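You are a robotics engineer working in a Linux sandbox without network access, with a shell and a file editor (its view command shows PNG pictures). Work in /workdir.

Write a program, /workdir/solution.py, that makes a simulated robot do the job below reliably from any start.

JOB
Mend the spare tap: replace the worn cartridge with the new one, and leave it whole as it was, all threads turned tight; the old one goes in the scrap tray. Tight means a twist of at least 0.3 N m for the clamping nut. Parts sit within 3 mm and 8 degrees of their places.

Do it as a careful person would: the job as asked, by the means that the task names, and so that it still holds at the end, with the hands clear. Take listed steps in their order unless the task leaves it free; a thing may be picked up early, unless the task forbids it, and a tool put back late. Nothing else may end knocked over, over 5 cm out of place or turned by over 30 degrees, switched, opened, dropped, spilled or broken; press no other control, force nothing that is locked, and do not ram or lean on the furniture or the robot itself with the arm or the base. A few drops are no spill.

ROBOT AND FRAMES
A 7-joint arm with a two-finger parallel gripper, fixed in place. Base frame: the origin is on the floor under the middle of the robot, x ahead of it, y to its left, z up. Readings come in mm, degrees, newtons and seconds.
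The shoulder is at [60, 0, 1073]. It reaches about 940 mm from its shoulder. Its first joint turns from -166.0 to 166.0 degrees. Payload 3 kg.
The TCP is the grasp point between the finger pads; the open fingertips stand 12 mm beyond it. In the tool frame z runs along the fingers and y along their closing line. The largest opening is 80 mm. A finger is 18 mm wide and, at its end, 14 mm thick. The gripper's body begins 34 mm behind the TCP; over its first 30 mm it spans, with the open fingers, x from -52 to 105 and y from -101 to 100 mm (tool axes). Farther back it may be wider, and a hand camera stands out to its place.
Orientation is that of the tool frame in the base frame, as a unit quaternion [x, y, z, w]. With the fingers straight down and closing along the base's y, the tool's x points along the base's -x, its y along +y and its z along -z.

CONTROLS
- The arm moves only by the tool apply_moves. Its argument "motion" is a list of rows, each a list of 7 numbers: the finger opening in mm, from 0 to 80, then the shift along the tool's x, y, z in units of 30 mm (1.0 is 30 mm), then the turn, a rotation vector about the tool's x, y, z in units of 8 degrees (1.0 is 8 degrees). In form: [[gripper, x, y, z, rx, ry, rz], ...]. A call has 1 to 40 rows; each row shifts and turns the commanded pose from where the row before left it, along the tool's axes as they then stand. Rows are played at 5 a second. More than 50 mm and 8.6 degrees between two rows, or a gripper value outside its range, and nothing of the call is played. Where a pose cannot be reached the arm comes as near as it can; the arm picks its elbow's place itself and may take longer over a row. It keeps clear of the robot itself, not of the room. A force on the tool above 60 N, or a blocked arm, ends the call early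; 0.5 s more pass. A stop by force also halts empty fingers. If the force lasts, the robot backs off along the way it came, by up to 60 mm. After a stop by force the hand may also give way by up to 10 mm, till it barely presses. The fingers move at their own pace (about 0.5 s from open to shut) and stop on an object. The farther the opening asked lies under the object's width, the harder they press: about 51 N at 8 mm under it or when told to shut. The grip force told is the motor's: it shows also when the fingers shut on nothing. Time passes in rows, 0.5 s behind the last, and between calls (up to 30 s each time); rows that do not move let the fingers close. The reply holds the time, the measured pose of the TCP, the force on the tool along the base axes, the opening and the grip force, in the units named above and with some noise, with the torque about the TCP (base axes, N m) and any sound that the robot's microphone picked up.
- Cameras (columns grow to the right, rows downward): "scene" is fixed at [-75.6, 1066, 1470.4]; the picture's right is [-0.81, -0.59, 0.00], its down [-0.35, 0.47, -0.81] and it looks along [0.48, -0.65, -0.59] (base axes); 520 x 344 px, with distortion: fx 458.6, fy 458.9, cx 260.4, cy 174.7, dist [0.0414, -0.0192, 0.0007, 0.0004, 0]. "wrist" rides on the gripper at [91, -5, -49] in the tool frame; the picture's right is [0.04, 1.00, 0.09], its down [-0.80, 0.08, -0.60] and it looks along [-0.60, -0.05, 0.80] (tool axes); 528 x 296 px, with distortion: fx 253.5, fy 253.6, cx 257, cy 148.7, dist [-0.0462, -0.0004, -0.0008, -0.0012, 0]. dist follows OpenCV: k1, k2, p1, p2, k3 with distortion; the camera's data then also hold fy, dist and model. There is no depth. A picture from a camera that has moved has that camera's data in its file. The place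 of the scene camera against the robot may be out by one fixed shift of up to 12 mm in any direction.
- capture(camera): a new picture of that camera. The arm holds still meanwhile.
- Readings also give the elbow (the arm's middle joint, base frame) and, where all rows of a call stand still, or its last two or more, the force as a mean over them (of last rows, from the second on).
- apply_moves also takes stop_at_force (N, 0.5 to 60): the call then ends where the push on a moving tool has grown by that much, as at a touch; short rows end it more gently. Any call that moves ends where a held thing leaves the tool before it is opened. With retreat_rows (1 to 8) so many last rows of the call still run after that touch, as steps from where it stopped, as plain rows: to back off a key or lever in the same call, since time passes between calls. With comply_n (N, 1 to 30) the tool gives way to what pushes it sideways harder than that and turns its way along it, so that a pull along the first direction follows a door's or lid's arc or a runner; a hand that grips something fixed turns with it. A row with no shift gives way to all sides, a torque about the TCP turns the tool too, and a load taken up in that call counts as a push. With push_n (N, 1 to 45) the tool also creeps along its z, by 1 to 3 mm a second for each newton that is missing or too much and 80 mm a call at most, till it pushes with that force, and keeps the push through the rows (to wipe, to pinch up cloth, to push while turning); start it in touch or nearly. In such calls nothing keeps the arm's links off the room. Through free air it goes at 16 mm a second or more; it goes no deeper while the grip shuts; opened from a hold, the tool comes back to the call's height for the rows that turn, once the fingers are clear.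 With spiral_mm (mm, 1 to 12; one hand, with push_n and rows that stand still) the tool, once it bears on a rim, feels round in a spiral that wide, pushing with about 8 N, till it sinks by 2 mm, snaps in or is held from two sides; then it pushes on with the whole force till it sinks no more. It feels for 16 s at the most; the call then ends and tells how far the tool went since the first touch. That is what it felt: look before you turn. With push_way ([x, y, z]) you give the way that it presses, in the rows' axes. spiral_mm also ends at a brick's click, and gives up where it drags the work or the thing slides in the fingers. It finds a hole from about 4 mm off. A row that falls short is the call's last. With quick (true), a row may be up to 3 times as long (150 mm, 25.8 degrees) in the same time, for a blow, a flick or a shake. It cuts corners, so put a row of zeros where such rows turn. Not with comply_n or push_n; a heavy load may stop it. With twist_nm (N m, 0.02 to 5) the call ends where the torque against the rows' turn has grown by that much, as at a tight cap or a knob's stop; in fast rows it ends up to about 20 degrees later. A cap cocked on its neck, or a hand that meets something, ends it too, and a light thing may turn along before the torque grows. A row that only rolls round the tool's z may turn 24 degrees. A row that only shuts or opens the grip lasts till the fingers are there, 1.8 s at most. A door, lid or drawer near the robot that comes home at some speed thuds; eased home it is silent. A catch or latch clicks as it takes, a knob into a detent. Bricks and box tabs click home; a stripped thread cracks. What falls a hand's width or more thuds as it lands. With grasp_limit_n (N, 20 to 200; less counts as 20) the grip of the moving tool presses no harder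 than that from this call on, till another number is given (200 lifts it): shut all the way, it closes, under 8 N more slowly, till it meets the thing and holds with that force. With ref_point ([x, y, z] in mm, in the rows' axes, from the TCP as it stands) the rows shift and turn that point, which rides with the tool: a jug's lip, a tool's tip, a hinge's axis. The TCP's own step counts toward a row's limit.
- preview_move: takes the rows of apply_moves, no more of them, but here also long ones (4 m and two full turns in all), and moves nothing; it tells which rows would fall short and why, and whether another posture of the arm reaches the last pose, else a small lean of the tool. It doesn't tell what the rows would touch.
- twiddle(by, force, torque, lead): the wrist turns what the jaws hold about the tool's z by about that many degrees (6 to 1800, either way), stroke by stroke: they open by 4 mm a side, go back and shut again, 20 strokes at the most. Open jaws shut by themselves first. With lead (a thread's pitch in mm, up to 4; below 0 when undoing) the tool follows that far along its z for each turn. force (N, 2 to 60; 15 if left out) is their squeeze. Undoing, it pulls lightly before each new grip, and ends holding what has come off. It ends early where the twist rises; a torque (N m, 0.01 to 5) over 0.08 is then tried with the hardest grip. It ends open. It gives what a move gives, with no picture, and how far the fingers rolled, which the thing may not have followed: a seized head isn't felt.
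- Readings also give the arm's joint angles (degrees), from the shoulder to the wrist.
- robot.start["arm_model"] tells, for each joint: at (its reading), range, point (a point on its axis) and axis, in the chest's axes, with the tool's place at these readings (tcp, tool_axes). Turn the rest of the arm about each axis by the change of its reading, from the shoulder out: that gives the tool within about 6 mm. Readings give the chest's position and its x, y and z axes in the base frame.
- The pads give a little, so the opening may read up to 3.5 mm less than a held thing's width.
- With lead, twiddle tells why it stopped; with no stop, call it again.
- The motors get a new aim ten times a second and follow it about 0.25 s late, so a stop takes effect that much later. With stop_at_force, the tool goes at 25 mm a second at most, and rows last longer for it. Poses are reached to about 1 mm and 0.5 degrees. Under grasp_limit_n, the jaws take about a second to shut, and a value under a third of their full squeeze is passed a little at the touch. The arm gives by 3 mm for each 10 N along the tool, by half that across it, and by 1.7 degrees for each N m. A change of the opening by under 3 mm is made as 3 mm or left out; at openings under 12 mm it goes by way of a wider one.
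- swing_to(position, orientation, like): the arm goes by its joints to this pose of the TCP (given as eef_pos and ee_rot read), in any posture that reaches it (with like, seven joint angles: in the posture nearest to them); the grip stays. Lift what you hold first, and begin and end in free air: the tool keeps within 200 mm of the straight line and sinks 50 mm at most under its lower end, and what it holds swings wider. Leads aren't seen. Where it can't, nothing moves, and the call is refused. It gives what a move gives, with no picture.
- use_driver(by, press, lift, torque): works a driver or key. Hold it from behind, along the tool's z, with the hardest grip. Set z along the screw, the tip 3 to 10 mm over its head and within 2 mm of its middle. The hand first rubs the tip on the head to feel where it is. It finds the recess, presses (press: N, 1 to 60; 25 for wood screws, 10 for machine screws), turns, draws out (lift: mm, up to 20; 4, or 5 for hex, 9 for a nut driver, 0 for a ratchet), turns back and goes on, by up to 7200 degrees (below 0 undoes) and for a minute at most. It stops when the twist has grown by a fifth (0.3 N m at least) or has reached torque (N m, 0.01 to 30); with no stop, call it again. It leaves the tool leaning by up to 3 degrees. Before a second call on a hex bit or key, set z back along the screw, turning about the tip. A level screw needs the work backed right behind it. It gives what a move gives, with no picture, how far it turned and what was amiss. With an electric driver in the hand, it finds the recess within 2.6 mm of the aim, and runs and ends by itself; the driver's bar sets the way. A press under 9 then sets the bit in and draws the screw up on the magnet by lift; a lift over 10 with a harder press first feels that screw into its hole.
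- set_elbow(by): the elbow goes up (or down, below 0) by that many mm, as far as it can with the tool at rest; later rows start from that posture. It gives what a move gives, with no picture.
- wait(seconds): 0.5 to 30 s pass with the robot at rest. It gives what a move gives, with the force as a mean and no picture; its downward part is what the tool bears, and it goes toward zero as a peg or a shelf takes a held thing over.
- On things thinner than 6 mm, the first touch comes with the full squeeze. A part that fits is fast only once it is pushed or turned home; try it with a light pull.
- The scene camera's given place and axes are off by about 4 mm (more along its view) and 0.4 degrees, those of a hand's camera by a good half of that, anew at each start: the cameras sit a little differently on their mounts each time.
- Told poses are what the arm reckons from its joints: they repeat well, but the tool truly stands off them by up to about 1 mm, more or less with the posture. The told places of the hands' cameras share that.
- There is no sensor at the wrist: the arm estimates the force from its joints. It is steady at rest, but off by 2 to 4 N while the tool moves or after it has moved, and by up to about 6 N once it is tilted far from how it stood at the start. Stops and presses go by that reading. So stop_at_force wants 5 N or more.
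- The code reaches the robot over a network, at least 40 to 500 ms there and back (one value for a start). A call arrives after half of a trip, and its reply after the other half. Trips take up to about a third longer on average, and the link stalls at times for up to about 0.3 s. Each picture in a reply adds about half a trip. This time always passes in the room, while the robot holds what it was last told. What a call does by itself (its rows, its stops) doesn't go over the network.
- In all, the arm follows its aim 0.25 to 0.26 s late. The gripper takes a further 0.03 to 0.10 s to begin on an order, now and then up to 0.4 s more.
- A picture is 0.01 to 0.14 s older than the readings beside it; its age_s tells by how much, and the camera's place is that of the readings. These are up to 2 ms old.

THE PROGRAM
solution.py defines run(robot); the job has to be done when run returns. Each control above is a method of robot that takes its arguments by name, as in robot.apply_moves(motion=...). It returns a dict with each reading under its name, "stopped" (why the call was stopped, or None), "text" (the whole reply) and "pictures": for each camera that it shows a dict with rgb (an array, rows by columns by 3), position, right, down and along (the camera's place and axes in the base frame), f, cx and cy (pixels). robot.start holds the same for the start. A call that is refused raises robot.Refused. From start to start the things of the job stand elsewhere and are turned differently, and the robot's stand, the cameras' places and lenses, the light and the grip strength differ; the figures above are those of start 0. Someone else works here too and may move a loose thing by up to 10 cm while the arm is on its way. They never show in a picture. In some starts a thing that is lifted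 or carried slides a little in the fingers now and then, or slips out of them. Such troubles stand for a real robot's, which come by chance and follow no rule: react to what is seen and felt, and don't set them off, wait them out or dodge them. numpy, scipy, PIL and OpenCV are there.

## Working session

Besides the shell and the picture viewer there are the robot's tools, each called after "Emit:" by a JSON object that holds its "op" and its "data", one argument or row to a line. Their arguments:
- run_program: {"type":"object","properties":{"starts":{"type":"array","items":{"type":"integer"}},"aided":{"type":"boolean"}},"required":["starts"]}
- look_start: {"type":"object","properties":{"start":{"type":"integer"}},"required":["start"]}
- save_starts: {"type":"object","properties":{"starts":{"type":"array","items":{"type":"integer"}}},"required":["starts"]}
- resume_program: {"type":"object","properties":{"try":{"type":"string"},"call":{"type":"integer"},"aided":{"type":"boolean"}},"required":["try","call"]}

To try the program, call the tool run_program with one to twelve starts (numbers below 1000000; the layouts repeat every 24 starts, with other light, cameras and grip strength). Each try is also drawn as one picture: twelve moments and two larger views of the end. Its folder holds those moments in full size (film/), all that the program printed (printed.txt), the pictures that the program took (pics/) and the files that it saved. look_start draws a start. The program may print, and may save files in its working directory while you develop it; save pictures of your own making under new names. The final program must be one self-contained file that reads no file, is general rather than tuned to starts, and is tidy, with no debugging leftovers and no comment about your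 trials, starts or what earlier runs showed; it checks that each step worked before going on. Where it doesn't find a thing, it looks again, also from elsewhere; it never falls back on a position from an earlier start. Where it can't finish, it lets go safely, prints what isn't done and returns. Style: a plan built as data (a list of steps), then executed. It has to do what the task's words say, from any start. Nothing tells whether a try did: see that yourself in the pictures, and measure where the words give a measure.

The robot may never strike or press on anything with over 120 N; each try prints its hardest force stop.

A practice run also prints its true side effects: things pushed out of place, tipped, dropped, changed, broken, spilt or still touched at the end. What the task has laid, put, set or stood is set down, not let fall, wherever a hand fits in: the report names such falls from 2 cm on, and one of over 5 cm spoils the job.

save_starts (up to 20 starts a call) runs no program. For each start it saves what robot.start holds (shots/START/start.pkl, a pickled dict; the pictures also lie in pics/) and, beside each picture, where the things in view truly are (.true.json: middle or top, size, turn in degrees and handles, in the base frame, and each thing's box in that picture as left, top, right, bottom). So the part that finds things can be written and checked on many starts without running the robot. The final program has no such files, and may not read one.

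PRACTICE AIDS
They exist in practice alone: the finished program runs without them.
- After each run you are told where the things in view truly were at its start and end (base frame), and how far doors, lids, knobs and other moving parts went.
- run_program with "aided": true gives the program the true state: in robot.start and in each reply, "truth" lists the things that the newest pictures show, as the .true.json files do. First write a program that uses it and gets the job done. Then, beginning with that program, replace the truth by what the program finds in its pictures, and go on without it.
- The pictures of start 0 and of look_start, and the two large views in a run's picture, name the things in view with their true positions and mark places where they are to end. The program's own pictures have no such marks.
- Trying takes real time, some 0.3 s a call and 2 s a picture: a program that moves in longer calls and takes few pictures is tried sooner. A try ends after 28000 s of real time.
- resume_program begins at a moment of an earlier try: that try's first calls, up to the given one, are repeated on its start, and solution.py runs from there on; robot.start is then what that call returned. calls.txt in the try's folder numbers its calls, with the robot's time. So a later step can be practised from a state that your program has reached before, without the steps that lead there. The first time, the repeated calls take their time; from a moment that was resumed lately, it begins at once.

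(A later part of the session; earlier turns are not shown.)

View /tmp/a.png

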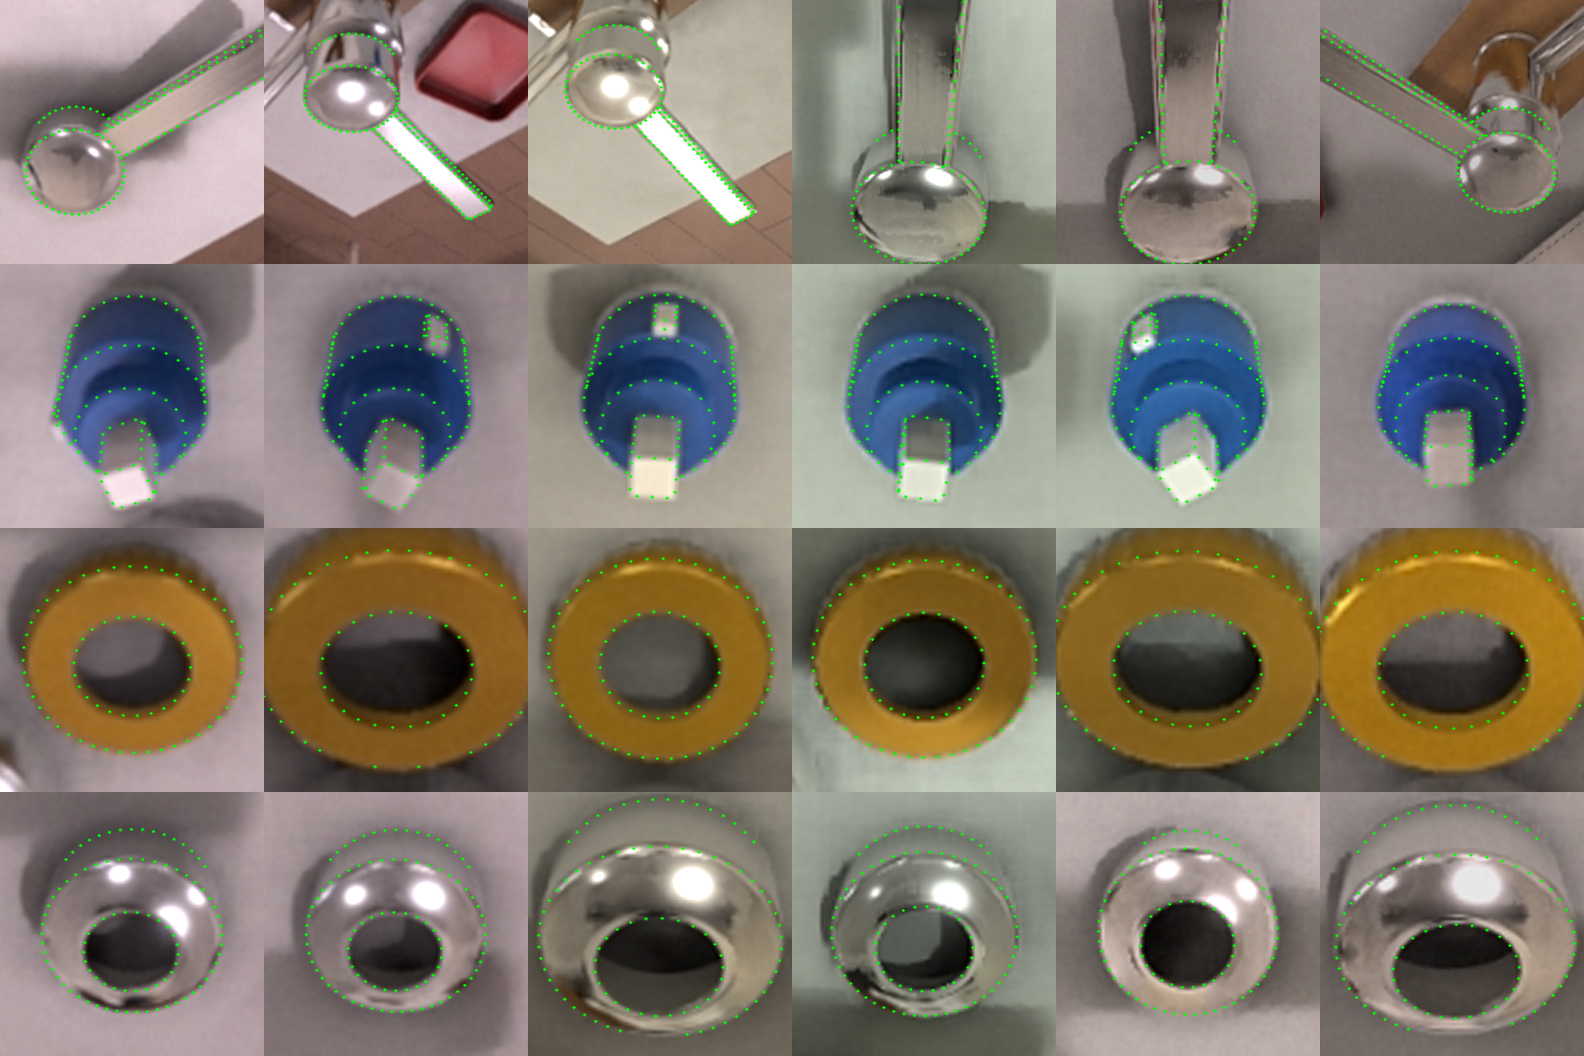

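```bash
cd /workdir && ls && ls dev dev/src && cat dev/src/10_head.py dev/src/20_arm.py
```

```text
dev
pics
runs
shots
solution.py
start0
dev:
cal.pkl
cal0.npy
dbg.py
dv.py
e1.py
e2.py
e3.py
e4.py
e5.py
e6.py
e7.py
e8.py
g1.py
g2.py
g3.py
g4.py
lib0.py
mont.py
src
vis0.py

dev/src:
10_head.py
20_arm.py
30_shapes.py
40_vision.py
"""Mend the spare tap: take it apart, swap the cartridge and put it together again.

Lengths are in mm and angles in degrees. A heading is an angle about the vertical, from the base's x.
"""
from dataclasses import dataclass, replace

import cv2
import numpy as np
from scipy.ndimage import map_coordinates
from scipy.optimize import least_squares, minimize
from scipy.spatial.transform import Rotation

UP = np.array([0.0, 0.0, 1.0])
SHOULDER = np.array([60.0, 0.0, 1073.0])


class Trouble(Exception):
    """A step did not work."""


class Dropped(Trouble):
    """What the hand held has left it."""


# ---------------------------------------------------------------- geometry

def wrap(angle):
    return (angle + 180.0) % 360.0 - 180.0


def toward(heading):
    return np.array([np.cos(np.radians(heading)), np.sin(np.radians(heading)), 0.0])


def heading_of(vector):
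    return float(np.degrees(np.arctan2(vector[1], vector[0])))


def turn(vector):
    """The rotation matrix of a rotation vector."""
    return Rotation.from_rotvec(vector, degrees=True).as_matrix()


def turn_of(matrix):
    """The rotation vector of a rotation matrix."""
    return Rotation.from_matrix(matrix).as_rotvec(degrees=True)


def at_height(point, z):
    return np.array([point[0], point[1], z])


def hand_down(heading, lean=0.0):
    """Tool axes with the fingers down and the camera toward the heading; lean swings the fingers that way."""
    return np.column_stack([toward(heading), toward(heading - 90.0), -UP]) @ turn([0.0, lean, 0.0])


def wrist_middle(point):
    """The hand's heading that has the last joint in the middle of its range, over this point."""
    return heading_of(point - SHOULDER) + 225.0


@dataclass(frozen=True)
class Pose:
    """Where a thing is: the middle of its foot, and its axes (x to its front, z along it)."""
    origin: np.ndarray
    axes: np.ndarray

    @staticmethod
    def upright(origin, heading=0.0):
        return Pose(np.asarray(origin, float), turn(UP * heading))

    @property
    def heading(self):
        return heading_of(self.axes[:, 0])

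    @property
    def tilt(self):
        return float(np.degrees(np.arccos(np.clip(self.axes[2, 2], -1.0, 1.0))))

    def world(self, points):
        return self.origin + np.asarray(points, float) @ self.axes.T

    def local(self, points):
        return (np.asarray(points, float) - self.origin) @ self.axes

    def __matmul__(self, other):
        return Pose(self.world(other.origin), self.axes @ other.axes)

    def inverse(self):
        return Pose(-self.origin @ self.axes, self.axes.T)


# ---------------------------------------------------------------- the arm

class Arm:
    """The robot's controls, in base-frame poses."""

    def __init__(self, robot):
        self.robot = robot
        self.reply = robot.start
        self.opening = 80.0
        self.sounds = []

    @property
    def pose(self):
        return Pose(np.array(self.reply["eef_pos"], float), Rotation.from_quat(self.reply["ee_rot"]).as_matrix())

    @property
    def position(self):
        return self.pose.origin

    @property
    def width(self):
        return self.reply["width"]

    @property
    def force(self):
        return np.array(self.reply.get("mean force", self.reply["force"]), float)

    def call(self, control, **arguments):
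        self.reply = getattr(self.robot, control)(**arguments)
        self.sounds += [line[6:] for line in self.reply["text"].splitlines() if line.startswith("heard:")]
        return self.reply["stopped"]

    def heard(self, sound):
        return any(sound in line for line in self.sounds)

    def play(self, rows, **options):
        """Plays rows of shift and turn; tells whether they were stopped early."""
        for first in range(0, len(rows), 40):
            motion = [[float(value) for value in (self.opening, *row)] for row in rows[first:first + 40]]
            if self.call("apply_moves", motion=motion, **options):
                return True
        return False

    def rows_through(self, poses, step):
        """Rows along straight lines through the poses, turning the way round that the last joint allows."""
        rows, here = [], self.pose
        for there in poses:
            ends = []
            for pose in (here, there):
                middle = wrist_middle(pose.origin)
                heading = middle + wrap(heading_of(pose.axes[:, 1]) + 90.0 - middle)
                ends.append(np.r_[heading, turn_of(hand_down(heading).T @ pose.axes)])
            shift, swing = there.origin - here.origin, ends[1] - ends[0]
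            count = int(np.ceil(max(1.0, np.linalg.norm(shift) / step, np.linalg.norm(swing) / 8.0)))
            axes = here.axes
            for index in range(1, count + 1):
                angles = ends[0] + swing * index / count
                following = hand_down(angles[0]) @ turn(angles[1:])
                rows.append([*(shift @ axes / count / 30.0), *(turn_of(axes.T @ following) / 8.0)])
                axes = following
            here = there
        return rows

    def move(self, *poses, step=30.0):
        """Goes through free air."""
        stopped = self.play(self.rows_through(poses, step))
        if stopped or np.linalg.norm(self.position - poses[-1].origin) > 8.0:
            raise Trouble(f"the arm did not get where it was sent ({self.reply['stopped'] or 'out of reach'})")

    def settle(self, pose, step=15.0):
        """Goes through free air, and corrects what is left over."""
        for _ in range(4):
            self.move(pose, step=step)
            miss = pose.inverse() @ self.pose
            if np.linalg.norm(miss.origin) < 0.4 and np.linalg.norm(turn_of(miss.axes)) < 0.3:
                break

    def shift(self, vector, step=15.0, rest=0, **options):
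        """Shifts the aim, also in touch; tells whether it was stopped early."""
        rows = self.rows_through([replace(self.pose, origin=self.position + vector)], step)
        return self.play(rows + [[0.0] * 6] * rest, **options)

    def stay(self, rows=2, **options):
        return self.play([[0.0] * 6] * rows, **options)

    def fingers(self, opening):
        self.opening = float(np.clip(opening, 0.0, 80.0))
        self.stay(3)
```

```bash
cd /workdir && cat dev/src/30_shapes.py dev/src/40_vision.py
```

```text
# ---------------------------------------------------------------- shapes

@dataclass(frozen=True)
class Box:
    middle: tuple
    half: tuple
    slope: float = 0.0

    @property
    def pose(self):
        return Pose(np.array(self.middle, float), turn([0.0, -self.slope, 0.0]))

    def distance(self, points):
        """How far the points are outside; below zero inside."""
        beyond = np.abs(self.pose.local(points)) - self.half
        return np.linalg.norm(np.maximum(beyond, 0.0), axis=-1) + np.minimum(beyond.max(axis=-1), 0.0)

    def edges(self):
        for along in range(3):
            for signs in ((-1, -1), (-1, 1), (1, -1), (1, 1)):
                yield [self.pose.world(np.insert(signs, along, end) * np.array(self.half)) for end in (-1, 1)]


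def along_line(start, end, gap=3.0):
    """Points along a line, each with the line's direction."""
    length = np.linalg.norm(end - start)
    count = max(1, round(length / gap))
    points = start + np.outer((np.arange(count) + 0.5) / count, end - start)
    return np.hstack([points, np.tile((end - start) / length, (count, 1))])


def along_ring(radius, z, gap=3.0):
    """Points round a ring, each with the ring's direction."""
    angle = np.linspace(0.0, 2.0 * np.pi, max(6, round(2.0 * np.pi * radius / gap)), endpoint=False)
    cos, sin = np.cos(angle), np.sin(angle)
    return np.column_stack([radius * cos, radius * sin, z + 0.0 * cos, -sin, cos, 0.0 * cos])


class Shape:
    """A turned body with boxes on it. Profiles are (radius, height), from the foot up; rims show as lines."""

    GRAIN = 4

    def __init__(self, outside=(), inside=(), rims=(), boxes=()):
        self.outside, self.boxes = np.array(outside, float).reshape(-1, 2), boxes
        self.section = np.zeros((64 * self.GRAIN, 32 * self.GRAIN), np.uint8)
        if outside:
            core = inside[::-1] or [(0.0, outside[-1][1]), (0.0, outside[0][1])]
            cv2.fillPoly(self.section, [np.int32((np.vstack([outside, core]) + [0, 1]) * self.GRAIN)], 1)
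        self.lines = np.vstack([along_ring(*rim) for rim in rims]
                               + [along_line(*edge) for box in boxes for edge in box.edges()])
        self.skin = np.vstack([self.lines] + [along_ring(*ring) for ring in outside])[:, :3]

    def contains(self, points):
        rows = np.clip((points[..., 2] + 1.0) * self.GRAIN, 0, self.section.shape[0] - 1)
        columns = np.minimum(np.hypot(points[..., 0], points[..., 1]) * self.GRAIN, self.section.shape[1] - 1)
        inside = self.section[rows.astype(int), columns.astype(int)] > 0
        for box in self.boxes:
            inside |= (np.abs(box.pose.local(points)) < box.half).all(axis=-1)
        return inside

    def hides(self, points, eye):
        rays = (eye - points) / np.linalg.norm(eye - points, axis=1, keepdims=True)
        return self.contains(points[:, None] + rays[:, None] * np.arange(1.5, 45.0, 1.2)[:, None]).any(axis=1)

    def drawing(self, eye):
        """Points and directions of the lines that an eye sees: rims, edges and the flanks' outlines."""
        lines = [self.lines]
        for low, high in zip(self.outside, self.outside[1:]):
            outward = np.array([high[1] - low[1], low[0] - high[0]])
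            reach = outward[0] * np.hypot(eye[0], eye[1])
            needed = outward @ low - outward[1] * eye[2]
            if abs(needed) < abs(reach):
                for side in (-1.0, 1.0):
                    way = toward(heading_of(eye) + side * np.degrees(np.arccos(needed / reach)))
                    lines.append(along_line(way * low[0] + UP * low[1], way * high[0] + UP * high[1]))
        lines = np.vstack(lines)
        return lines[~self.hides(lines[:, :3], eye)]


# ---------------------------------------------------------------- pictures

def sample(image, pixels):
    return map_coordinates(image, [pixels[..., 1], pixels[..., 0]], order=1, mode="constant")


class View:
    """One picture with its camera, and the hand's pose and opening when it was taken."""

    def __init__(self, picture, hand=None, opening=80.0):
        self.rgb = picture["rgb"].astype(np.float32)
        axes = np.column_stack([picture["right"], picture["down"], picture["along"]])
        self.told = self.camera = Pose(np.array(picture["position"], float), axes)
        self.hand, self.opening = hand, opening
        self.focal = np.array([picture["f"], picture.get("fy", picture["f"])])
        self.centre = np.array([picture["cx"], picture["cy"]])
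        self.distortion = np.array(picture.get("dist", np.zeros(5)), float)
        red, green, blue = cv2.split(cv2.GaussianBlur(self.rgb, (0, 0), 0.8))
        grey = (red + green + blue) / 3.0
        layers = np.dstack([grey, 1.5 * (red - green), 1.5 * (blue - green)]) / (np.median(grey) + 20.0)
        dy, dx = np.gradient(layers, axis=(0, 1))
        self.tensor = [(dx * dx).sum(axis=2), (dx * dy).sum(axis=2), (dy * dy).sum(axis=2)]
        strength = self.tensor[0] + self.tensor[2]
        self.faint = max(6.0 * float(np.percentile(strength, 25)), 0.012 ** 2)
        self.grain = np.dstack([self.tensor[0] - self.tensor[2], 2.0 * self.tensor[1]]) / (strength + self.faint)[..., None]
        self.grey = grey
        self.tint = np.log(np.dstack([red, blue]) + 8.0) - np.log(green + 8.0)[..., None]

    def remount(self, error):
        """Corrects the camera's place by a shift and a turn, both in the camera's own axes."""
        self.camera = self.told @ Pose(error[:3], turn(error[3:]))

    def project(self, points):
        local = self.camera.local(points)
        x, y = (local[..., axis] / np.maximum(local[..., 2], 1.0) for axis in (0, 1))
        k1, k2, p1, p2, k3 = self.distortion
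        r2 = np.minimum(x * x + y * y, 3.0)
        gain = 1.0 + r2 * (k1 + r2 * (k2 + r2 * k3))
        return self.centre + self.focal * np.stack([x * gain + 2.0 * p1 * x * y + p2 * (r2 + 2.0 * x * x),
                                                    y * gain + 2.0 * p2 * x * y + p1 * (r2 + 2.0 * y * y)], axis=-1)

    def shows(self, points):
        """Whether the points are in the picture and not behind a finger."""
        pixels = self.project(points)
        seen = ((pixels > 3.0) & (pixels < np.array(self.grey.shape[::-1]) - 4.0)).all(axis=-1)
        if self.hand is not None:
            eye, local = self.hand.local(self.camera.origin), self.hand.local(points)
            for face in (-10.0, 10.0):
                share = (eye[0] - face) / np.maximum(eye[0] - local[..., 0], 1e-3)
                crossing = eye + (local - eye) * share[..., None]
                outward = np.abs(crossing[..., 1]) - self.opening / 2.0
                seen &= ~((share < 1.05) & (crossing[..., 2] < 14.0) & (outward > -2.0) & (outward < 28.0))
        return seen

    def lines_of(self, shape, pose, size):
        """The shape's seen lines: their points in the shape's frame, and their normals in the picture."""
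        lines = shape.drawing(pose.local(self.camera.origin) / size)
        points = pose.world(lines[:, :3] * size)
        run = self.project(points + 0.5 * lines[:, 3:] @ pose.axes.T) - self.project(points)
        normals = run[:, ::-1] * [1.0, -1.0] / (np.linalg.norm(run, axis=1, keepdims=True) + 1e-9)
        seen = self.shows(points)
        return lines[seen, :3], normals[seen]

    def agreement(self, points, normals, blur=0.0):
        """Per point, from -1 to 1: how well the picture has an edge there that runs the right way."""
        grain = cv2.GaussianBlur(self.grain, (0, 0), blur) if blur else self.grain
        pixels = np.rint(self.project(points)).astype(int)
        found = grain[np.clip(pixels[..., 1], 0, grain.shape[0] - 1), np.clip(pixels[..., 0], 0, grain.shape[1] - 1)]
        return found[..., 0] * (normals[:, 0] ** 2 - normals[:, 1] ** 2) + found[..., 1] * 2.0 * normals.prod(axis=1)

    def nearest_edges(self, points, normals, reach):
        """For each point the best edge within reach (pixels) along its normal, and a weight for it."""
        steps = np.arange(-reach - 0.5, reach + 0.6, 0.25)
        pixels = self.project(points)[:, None] + normals[:, None] * steps[:, None]
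        xx, xy, yy = (sample(layer, pixels) for layer in self.tensor)
        nx, ny = normals[:, :1], normals[:, 1:]
        across = cv2.GaussianBlur(xx * nx * nx + 2.0 * xy * nx * ny + yy * ny * ny, (7, 1), 1.5)
        clear = np.clip(across / (xx + yy + self.faint), 0.0, 1.0) ** 2
        peaks = np.zeros_like(across, bool)
        peaks[:, 1:-1] = (across[:, 1:-1] >= across[:, :-2]) & (across[:, 1:-1] > across[:, 2:])
        merit = peaks * clear * np.abs(across) ** 0.25 * np.exp(-0.5 * (steps / reach) ** 2)
        best = (np.arange(len(points)), merit.argmax(axis=1))
        return pixels[best], (peaks * clear)[best]


def fit_lines(arrange, spread, reaches=(3.0, 2.0, 1.5, 1.5)):
    """Finds the numbers, near zero by their spread, for which arrange's (view, shape, pose, size) lie on edges."""
    spread = np.array(spread, float)
    numbers = np.zeros(len(spread))
    for reach in reaches:
        targets = []
        for view, shape, pose, size in arrange(numbers):
            points, normals = view.lines_of(shape, pose, size)
            edges = view.nearest_edges(pose.world(points * size), normals, reach) if len(points) else (normals, 0.0)
            targets.append((points, normals, *edges))

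        def misses(trial):
            rows = [trial / spread]
            for (view, _, pose, size), (points, normals, pixels, weights) in zip(arrange(trial), targets):
                miss = ((view.project(pose.world(points * size)) - pixels) * normals).sum(axis=1)
                rows.append(weights * miss / (1.0 + (3.0 * miss / reach) ** 2) ** 0.35)
            return np.concatenate(rows)

        numbers = least_squares(misses, numbers, x_scale=spread, method="lm", xtol=1e-4, ftol=1e-4).x
    return numbers


def match(views, shape, pose, size):
    """How well the shape's lines lie on edges in the views, from -1 to 1."""
    marks = []
    for view in views:
        points, normals = view.lines_of(shape, pose, size)
        marks.extend(view.agreement(pose.world(points * size), normals))
    return float(np.sum(marks) / (len(marks) + 20.0))
```

```bash
cd /workdir && cat dev/dbg.py dev/e8.py dev/dv.py dev/g3.py
```

```text
import pickle, time
LOG=open('log.txt','w')
TRUTH={}
def log(*a): print(*a,file=LOG,flush=True)
_call=Arm.call
def _logged(self,control,**kw):
    r=_call(self,control,**kw); o=self.reply
    keys=('clock','eef_pos','ee_rot','force:','torque','width','grip_force','joint','elbow','chest','mean')
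    ex=[l[:90] for l in o['text'].split('\n') if not l.startswith(keys)]
    opts={k:(len(v) if k=='motion' else v) for k,v in kw.items()}
    _logged.n+=1
    log('  #%d'%_logged.n,control[:5],*[f'{k[:6]}={v}' for k,v in opts.items()],'t',o['clock'],o['eef_pos'],'h%.1f'%self.pose.heading,'F',np.round(self.force,1).tolist(),'Tz',o['torque'][2],'w',o['width'],o['grip_force'],*ex)
    return r
_logged.n=0
Arm.call=_logged
def snap(arm,tag,cam='wrist'):
    o=arm.robot.capture(camera=cam); _logged.n+=1
    T={}
    for t in o.get('truth') or []: T.setdefault(t['name'],{}).update(t)
    TRUTH.update(T)
    pickle.dump(dict(pic=o['pictures'][cam],truth=T,p=arm.position,R=arm.pose.axes,w=arm.width),open('%03d_%s.pkl'%(_logged.n,tag),'wb'))
    return o['pictures'][cam]
def view(arm,cam,target,heading,dist,lean=0):
    R=hand_down(heading,lean); d=cam[1]-.12*cam[2]; d/=np.linalg.norm(d)
    return Pose(target-R@(cam[0]+d*dist),R)
def run(robot):
    arm=Arm(robot)
    for t in robot.start['truth']: TRUTH.setdefault(t['name'],{}).update(t)
    T=TRUTH; w=robot.start['pictures']['wrist']
    cam=(arm.pose.local(w['position']),w['along']@arm.pose.axes,w['down']@arm.pose.axes)
    h=T['mixer handle']['yaw']-90; tz=T['scrap tray']['top'][2]-3.8; s=T['mixer handle']['size'][1]/112.5
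    ax=at_height(T['dome cover']['centre'],tz); tap=Pose.upright(ax,h)
    P=lambda p,z,hh=h:Pose(at_height(p,tz+z),hand_down(hh))
    def travel(p,z=215):
        z=max(tz+z,p.origin[2]); 
        arm.move(replace(arm.pose,origin=at_height(arm.position,max(z,arm.position[2]))),replace(p,origin=at_height(p.origin,z)),p)
    def axis(n):
        t=T[n]; off={'mixer handle':34.9*s,'new cartridge':1.1,'worn cartridge':1.1}.get(n,0)
        return np.array(t['centre'])-off*toward(t['yaw']-90)
    def inhand(n,tag):
        snap(arm,'held_'+n.split()[0]+'_'+tag); t=T[n]
        log('HELD',n,tag,np.round(arm.pose.local(axis(n)),1),'yaw %.0f'%wrap(t['yaw']-90-arm.pose.heading),'tilt',t['tilt'])
    def centre(z,op):
        nonlocal ax
        for hh in (h+90,h):
            arm.settle(P(ax,z,hh)); f0=arm.force; arm.fingers(0)
            y=arm.pose.axes[:,1]; d=(arm.position-ax)@y+.15*((arm.force-f0)@y); ax=ax+y*d; log('CENTRE %.2f'%d,np.round(ax,1),arm.width)
            arm.fingers(op)
    def pull(n,z,op):
        arm.opening=op; travel(P(ax,z+45)); arm.settle(P(ax,z)); arm.fingers(0); inhand(n,'seat'); arm.sounds=[]; z0=arm.position[2]; fm=0; zs=0
        for i in range(14):
            arm.shift(UP*2.5,step=1.25,rest=2)
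            if arm.force[2]>-8 and i>3 or arm.heard('pop'): break
            fm=min(fm,arm.force[2]); zs=arm.position[2]-z0
        print('pull',n[:5],'%.0f N %.1f mm'%(fm,zs),arm.sounds,arm.width,arm.reply['grip_force'])
        arm.move(P(ax,z+50),step=6); inhand(n,'off')
    def park(n,spot,z,op):
        travel(P(spot,z+12)); inhand(n,'park'); arm.shift(-UP*20,step=2,stop_at_force=6); log('PARK',n,np.round(arm.position-at_height(spot,tz+z),1)); arm.fingers(op)
        arm.move(P(spot,z+60)); snap(arm,'parked_'+n.split()[0])
    def fetch(n,z,op,hh=h):
        for k in (50,0):
            arm.opening=80; travel(view(arm,cam,axis(n),h+k,190),215 if k else 100); snap(arm,'lying_'+n.split()[0])
        p=axis(n); arm.opening=op
        arm.move(P(p,z+70,hh)); arm.settle(P(p,z,hh)); arm.fingers(0); inhand(n,'grasp')
    def seat(n,z,up,push,op,hh=h):
        travel(P(ax,z+up,hh)); arm.settle(P(ax,z+up,hh)); inhand(n,'over'); arm.sounds=[]
        arm.shift(-UP*(up+8),step=3,stop_at_force=7); z1=arm.position[2]-tz-z
        if push:
            for f in push:
                arm.stay(6,push_n=f)
                if arm.heard('snap'): break
            arm.stay(6,push_n=2); arm.fingers(op)
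            print('seat',n[:5],'%.1f %.1f'%(z1,arm.position[2]-tz-z),f,arm.sounds)
            arm.move(P(ax,z+60,hh)); snap(arm,'seated_'+n.split()[0]); log('SEATED',n,T[n])
        else: print('seat',n[:5],'%.1f'%z1)
    travel(view(arm,cam,tap.world([120,40,0]),h+15,400,22)); snap(arm,'overview')
    for k in (135,45,-45):
        travel(view(arm,cam,tap.world([0,0,45]),h+k,280)); snap(arm,'tap')
    spots=[]
    for i in range(4):
        best=None
        for u in range(110,171,15):
            for v in range(-160,200,10):
                c=tap.local(T['new cartridge']['centre'])-[u,v,0]; t=tap.local(T['scrap tray']['top'])-[u,v,0]
                m=min([max(abs(c[1])-120,-c[0]-70),max(abs(t[1])-125,-t[0]-100)]+[max(abs(v-q[1])-75,abs(u-q[0])-55 if j else -99) for j,q in enumerate(spots)])
                sc=min(m,5)-.01*v-.01*abs(u-110)
                if best is None or sc>best[0]: best=(sc,u,v)
        spots.append([best[1],best[2],0])
    log('SPOTS',spots); spots=[tap.world(q) for q in spots]
    pull('mixer handle',139*s,60); park('mixer handle',spots[0],15*s,60)
    arm.opening=64; travel(P(ax,180)); snap(arm,'dome_on'); centre(111*s,64)
    pull('dome cover',111*s,64); park('dome cover',spots[1],14*s,64)
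    arm.opening=80
    for k in (170,85,0): travel(P(ax,180,h+k),180); snap(arm,'nut_on')
    arm.opening=58; arm.settle(P(ax,114.5*s))
    tot=0
    for i in range(4):
        st=arm.call('twiddle',by=-1800,force=50,lead=-1.5); tot+=arm.reply['fingers rolled']
        if st: break
    print('undo',tot,str(st)[:18]); arm.opening=0
    arm.move(replace(arm.pose,origin=at_height(ax,tz+170)),step=6); inhand('clamping nut','off'); park('clamping nut',spots[2],14*s,58)
    travel(P(ax,180)); snap(arm,'worn_in')
    pull('worn cartridge',127*s,40)
    park('worn cartridge',T['scrap tray']['top'],48*s+4,45)
    arm.opening=80; travel(P(ax,165)); snap(arm,'collar')
    for k in (170,60,-50):
        travel(view(arm,cam,axis('new cartridge'),h+k,200),140); snap(arm,'new')
    c=axis('new cartridge'); key=T['new cartridge']['yaw']-90; l=tap.local(c)
    away=h+heading_of(l-[0,np.clip(l[1],-180,0),0]); near=np.linalg.norm((l-[0,np.clip(l[1],-180,0),0])[:2])<140
    best=min((max(abs(wrap(g-wrist_middle(c))),abs(wrap(h+g-key-wrist_middle(ax))),120)+(abs(wrap(g-away))*.6 if near else .05*abs(wrap(g-key))),g) for g in (away+np.arange(-25,26,5) if near else np.arange(0,360,5)))
    g=best[1]; arm.opening=40
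    travel(P(c,130,g),150); arm.settle(P(c,49*s,g)); arm.fingers(0); inhand('new cartridge','grasp')
    seat('new cartridge',128*s,40,[15],45,h+g-key)
    fetch('clamping nut',14*s,58); seat('clamping nut',119*s,40,None,58)
    tot=0
    for i in range(3):
        st=arm.call('twiddle',by=1800,force=30,lead=1.5,torque=.45); tot+=arm.reply['fingers rolled']
        if st: break
    print('screw',tot,str(arm.reply['stopped'])[-22:],'%.1f'%(arm.position[2]-tz-114.5*s))
    arm.fingers(0); t0=arm.reply['torque'][2]; arm.play([[0,0,0,0,0,.05]]*20,twist_nm=.45); print('check',t0,arm.reply['torque'][2],str(arm.reply['stopped'])[:18]); arm.fingers(60)
    arm.move(replace(arm.pose,origin=at_height(ax,tz+180))); snap(arm,'nut_tight')
    fetch('dome cover',14*s,64); seat('dome cover',111*s,48,[10,20,30,44],64)
    fetch('mixer handle',15*s,60,T['mixer handle']['yaw']-90); seat('mixer handle',139*s,25,[10,20,30,37,44],60)
    arm.move(P(ax,280)); snap(arm,'end')
import glob,pickle,json,sys,time
for _f in sorted(glob.glob('/workdir/dev/src/*.py')): exec(compile(open(_f).read(),_f,'exec'))
def load(f):
    d=pickle.load(open(f,'rb')); v=View(d['pic'],Pose(d['p'],d['R']),d.get('w',80)); v.truth=d['truth']; v.name=f; return v
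def views(run,tag): return [load(f) for f in sorted(glob.glob(f'/workdir/runs/{run}/[0-9]*[0-9]_{tag}.pkl'))]
def truth(s):
    T={}
    for c in('scene','wrist'):
        for t in json.load(open(f'/workdir/shots/{s}/pics/000_{c}.true.json'))['things']: T.setdefault(t['name'],{}).update(t)
    return T
def tap_truth(s):
    T=truth(s); tz=(T['scrap tray']['top'][2]-3.8+T['new cartridge']['foot_top_z'][0])/2
    return Pose.upright(at_height(T['dome cover']['centre'],tz),T['dome cover']['yaw']-90),(T['mixer handle']['size'][1]+T['mixer handle']['foot_top_z'][1]-tz)/(112.5+159.6)
def overlay(v,items,half=60,sc=3,at=None):
    c=np.nan_to_num(v.project(items[0][1].world([0,0,12]) if at is None else at)); M=np.array([[sc,0,sc*(half-c[0])],[0,sc,sc*(half-c[1])]])
    im=cv2.warpAffine(v.rgb,M,(2*half*sc,)*2,flags=cv2.INTER_CUBIC); im=np.clip(im*min(2,130/(1+np.median(v.grey))),0,255).astype(np.uint8)
    for sh,pose,size in items:
        p,n=v.lines_of(sh,pose,size)
        for q in v.project(pose.world(p*size)): cv2.circle(im,tuple(np.int32((M@np.r_[q,1])*8)),7,(0,255,0),-1,cv2.LINE_AA,3)
    return im
def sheet(ims,cols,f='/tmp/a.png'):
    ims=list(ims)
    while len(ims)%cols: ims.append(ims[0]*0)
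    cv2.imwrite(f,np.vstack([np.hstack(ims[i:i+cols]) for i in range(0,len(ims),cols)])[:,:,::-1])
np.set_printoptions(precision=2,suppress=True,linewidth=180)
from dv import *
from scipy.ndimage import maximum_filter
BOARD=Shape(boxes=[Box((0,0,12.8),(47.85,67.1,12.8))])
CAL={}
def part_truth(v,n,size):
    t=v.truth[n]; off={'mixer handle':34.9*size,'new cartridge':1.1,'worn cartridge':1.1}.get(n,0); H={'mixer handle':35.5,'dome cover':24.9,'clamping nut':13.4}.get(n,59.5)*size
    return Pose.upright(at_height(np.array(t['centre'])-off*toward(t['yaw']-90),(t['centre'][2]+sum(t['foot_top_z']))/3-H/2),t['yaw']-90)
E={}
rs=np.arange(4,30,.25); zs=np.arange(-4,50,.25)
def evid(v,pose,size):
    a=np.radians(np.arange(0,360,6.)); P=np.stack(np.broadcast_arrays(rs[None,:,None]*np.cos(a),rs[None,:,None]*np.sin(a),zs[:,None,None]),-1)
    W=pose.world(P*size); px=v.project(W); run=v.project(W+np.c_[-np.sin(a),np.cos(a),0*a]@pose.axes.T*.5)-px; run/=np.linalg.norm(run,axis=-1,keepdims=True)
    nx,ny=run[...,1],-run[...,0]; xx,xy,yy=(sample(l,px) for l in v.tensor)
    ac=xx*nx*nx+2*xy*nx*ny+yy*ny*ny
    return ((2*ac-xx-yy)/(xx+yy+v.faint)**.7*v.shows(W)).mean(-1)
if __name__=='__main__':
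  for s in (2,4,5,7):
    run=f'012_start{s}'; tap,size=tap_truth(s)
    vs=sum([views(run,t) for t in('tap','overview','nut_on','dome_on','collar')],[])
    def arr(x):
        for v in vs: v.remount(x[:6])
        t=Pose.upright(tap.origin+x[6:9],tap.heading+x[9]); k=size+x[10]
        return [(v,BOARD,t,k) for v in vs]
    x=fit_lines(arr,[2,2,3,.3,.3,.3,2,2,.1,1,.0003],(8,6,4,3,2,1.5,1.5)); _,_,tap,size=arr(x)[0]; CAL[s]=(x[:6],tap.origin,tap.heading,size); print(s,x,tap.origin)
    for key,n,tags in(('dome','dome cover',('parked_dome','lying_dome','new')),('handle','mixer handle',('parked_mixer','lying_mixer','new','tap')),('nut','clamping nut',('parked_clamping','lying_clamping','new')),('cart','new cartridge',('new','held_new_grasp')),('collar',None,('collar',)),('nut_on',None,('nut_on',))):
        for v in sum([views(run,t) for t in tags],[]):
            v.remount(x[:6])
            if n and (n not in v.truth or v.truth[n]['tilt']>2): continue
            E.setdefault(key,[]).append(evid(v,part_truth(v,n,size) if n else tap@Pose.upright([0,0,90]),size))
  pickle.dump(CAL,open('cal.pkl','wb'))
  ims=[]
  for k,e in E.items():
    m=np.mean(e,0); pk=np.argwhere((m==maximum_filter(m,7))&(m>.3*m.max()))
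    print(k,len(e),[(float(rs[j]),float(zs[i]),round(float(m[i,j]/m.max()),2)) for i,j in pk])
    ims.append(cv2.resize(cv2.applyColorMap(np.uint8(np.clip(m[::-1]/m.max(),0,1)*255),cv2.COLORMAP_JET)[:,:,::-1],None,fx=2,fy=2))
  sheet(ims,6)
```

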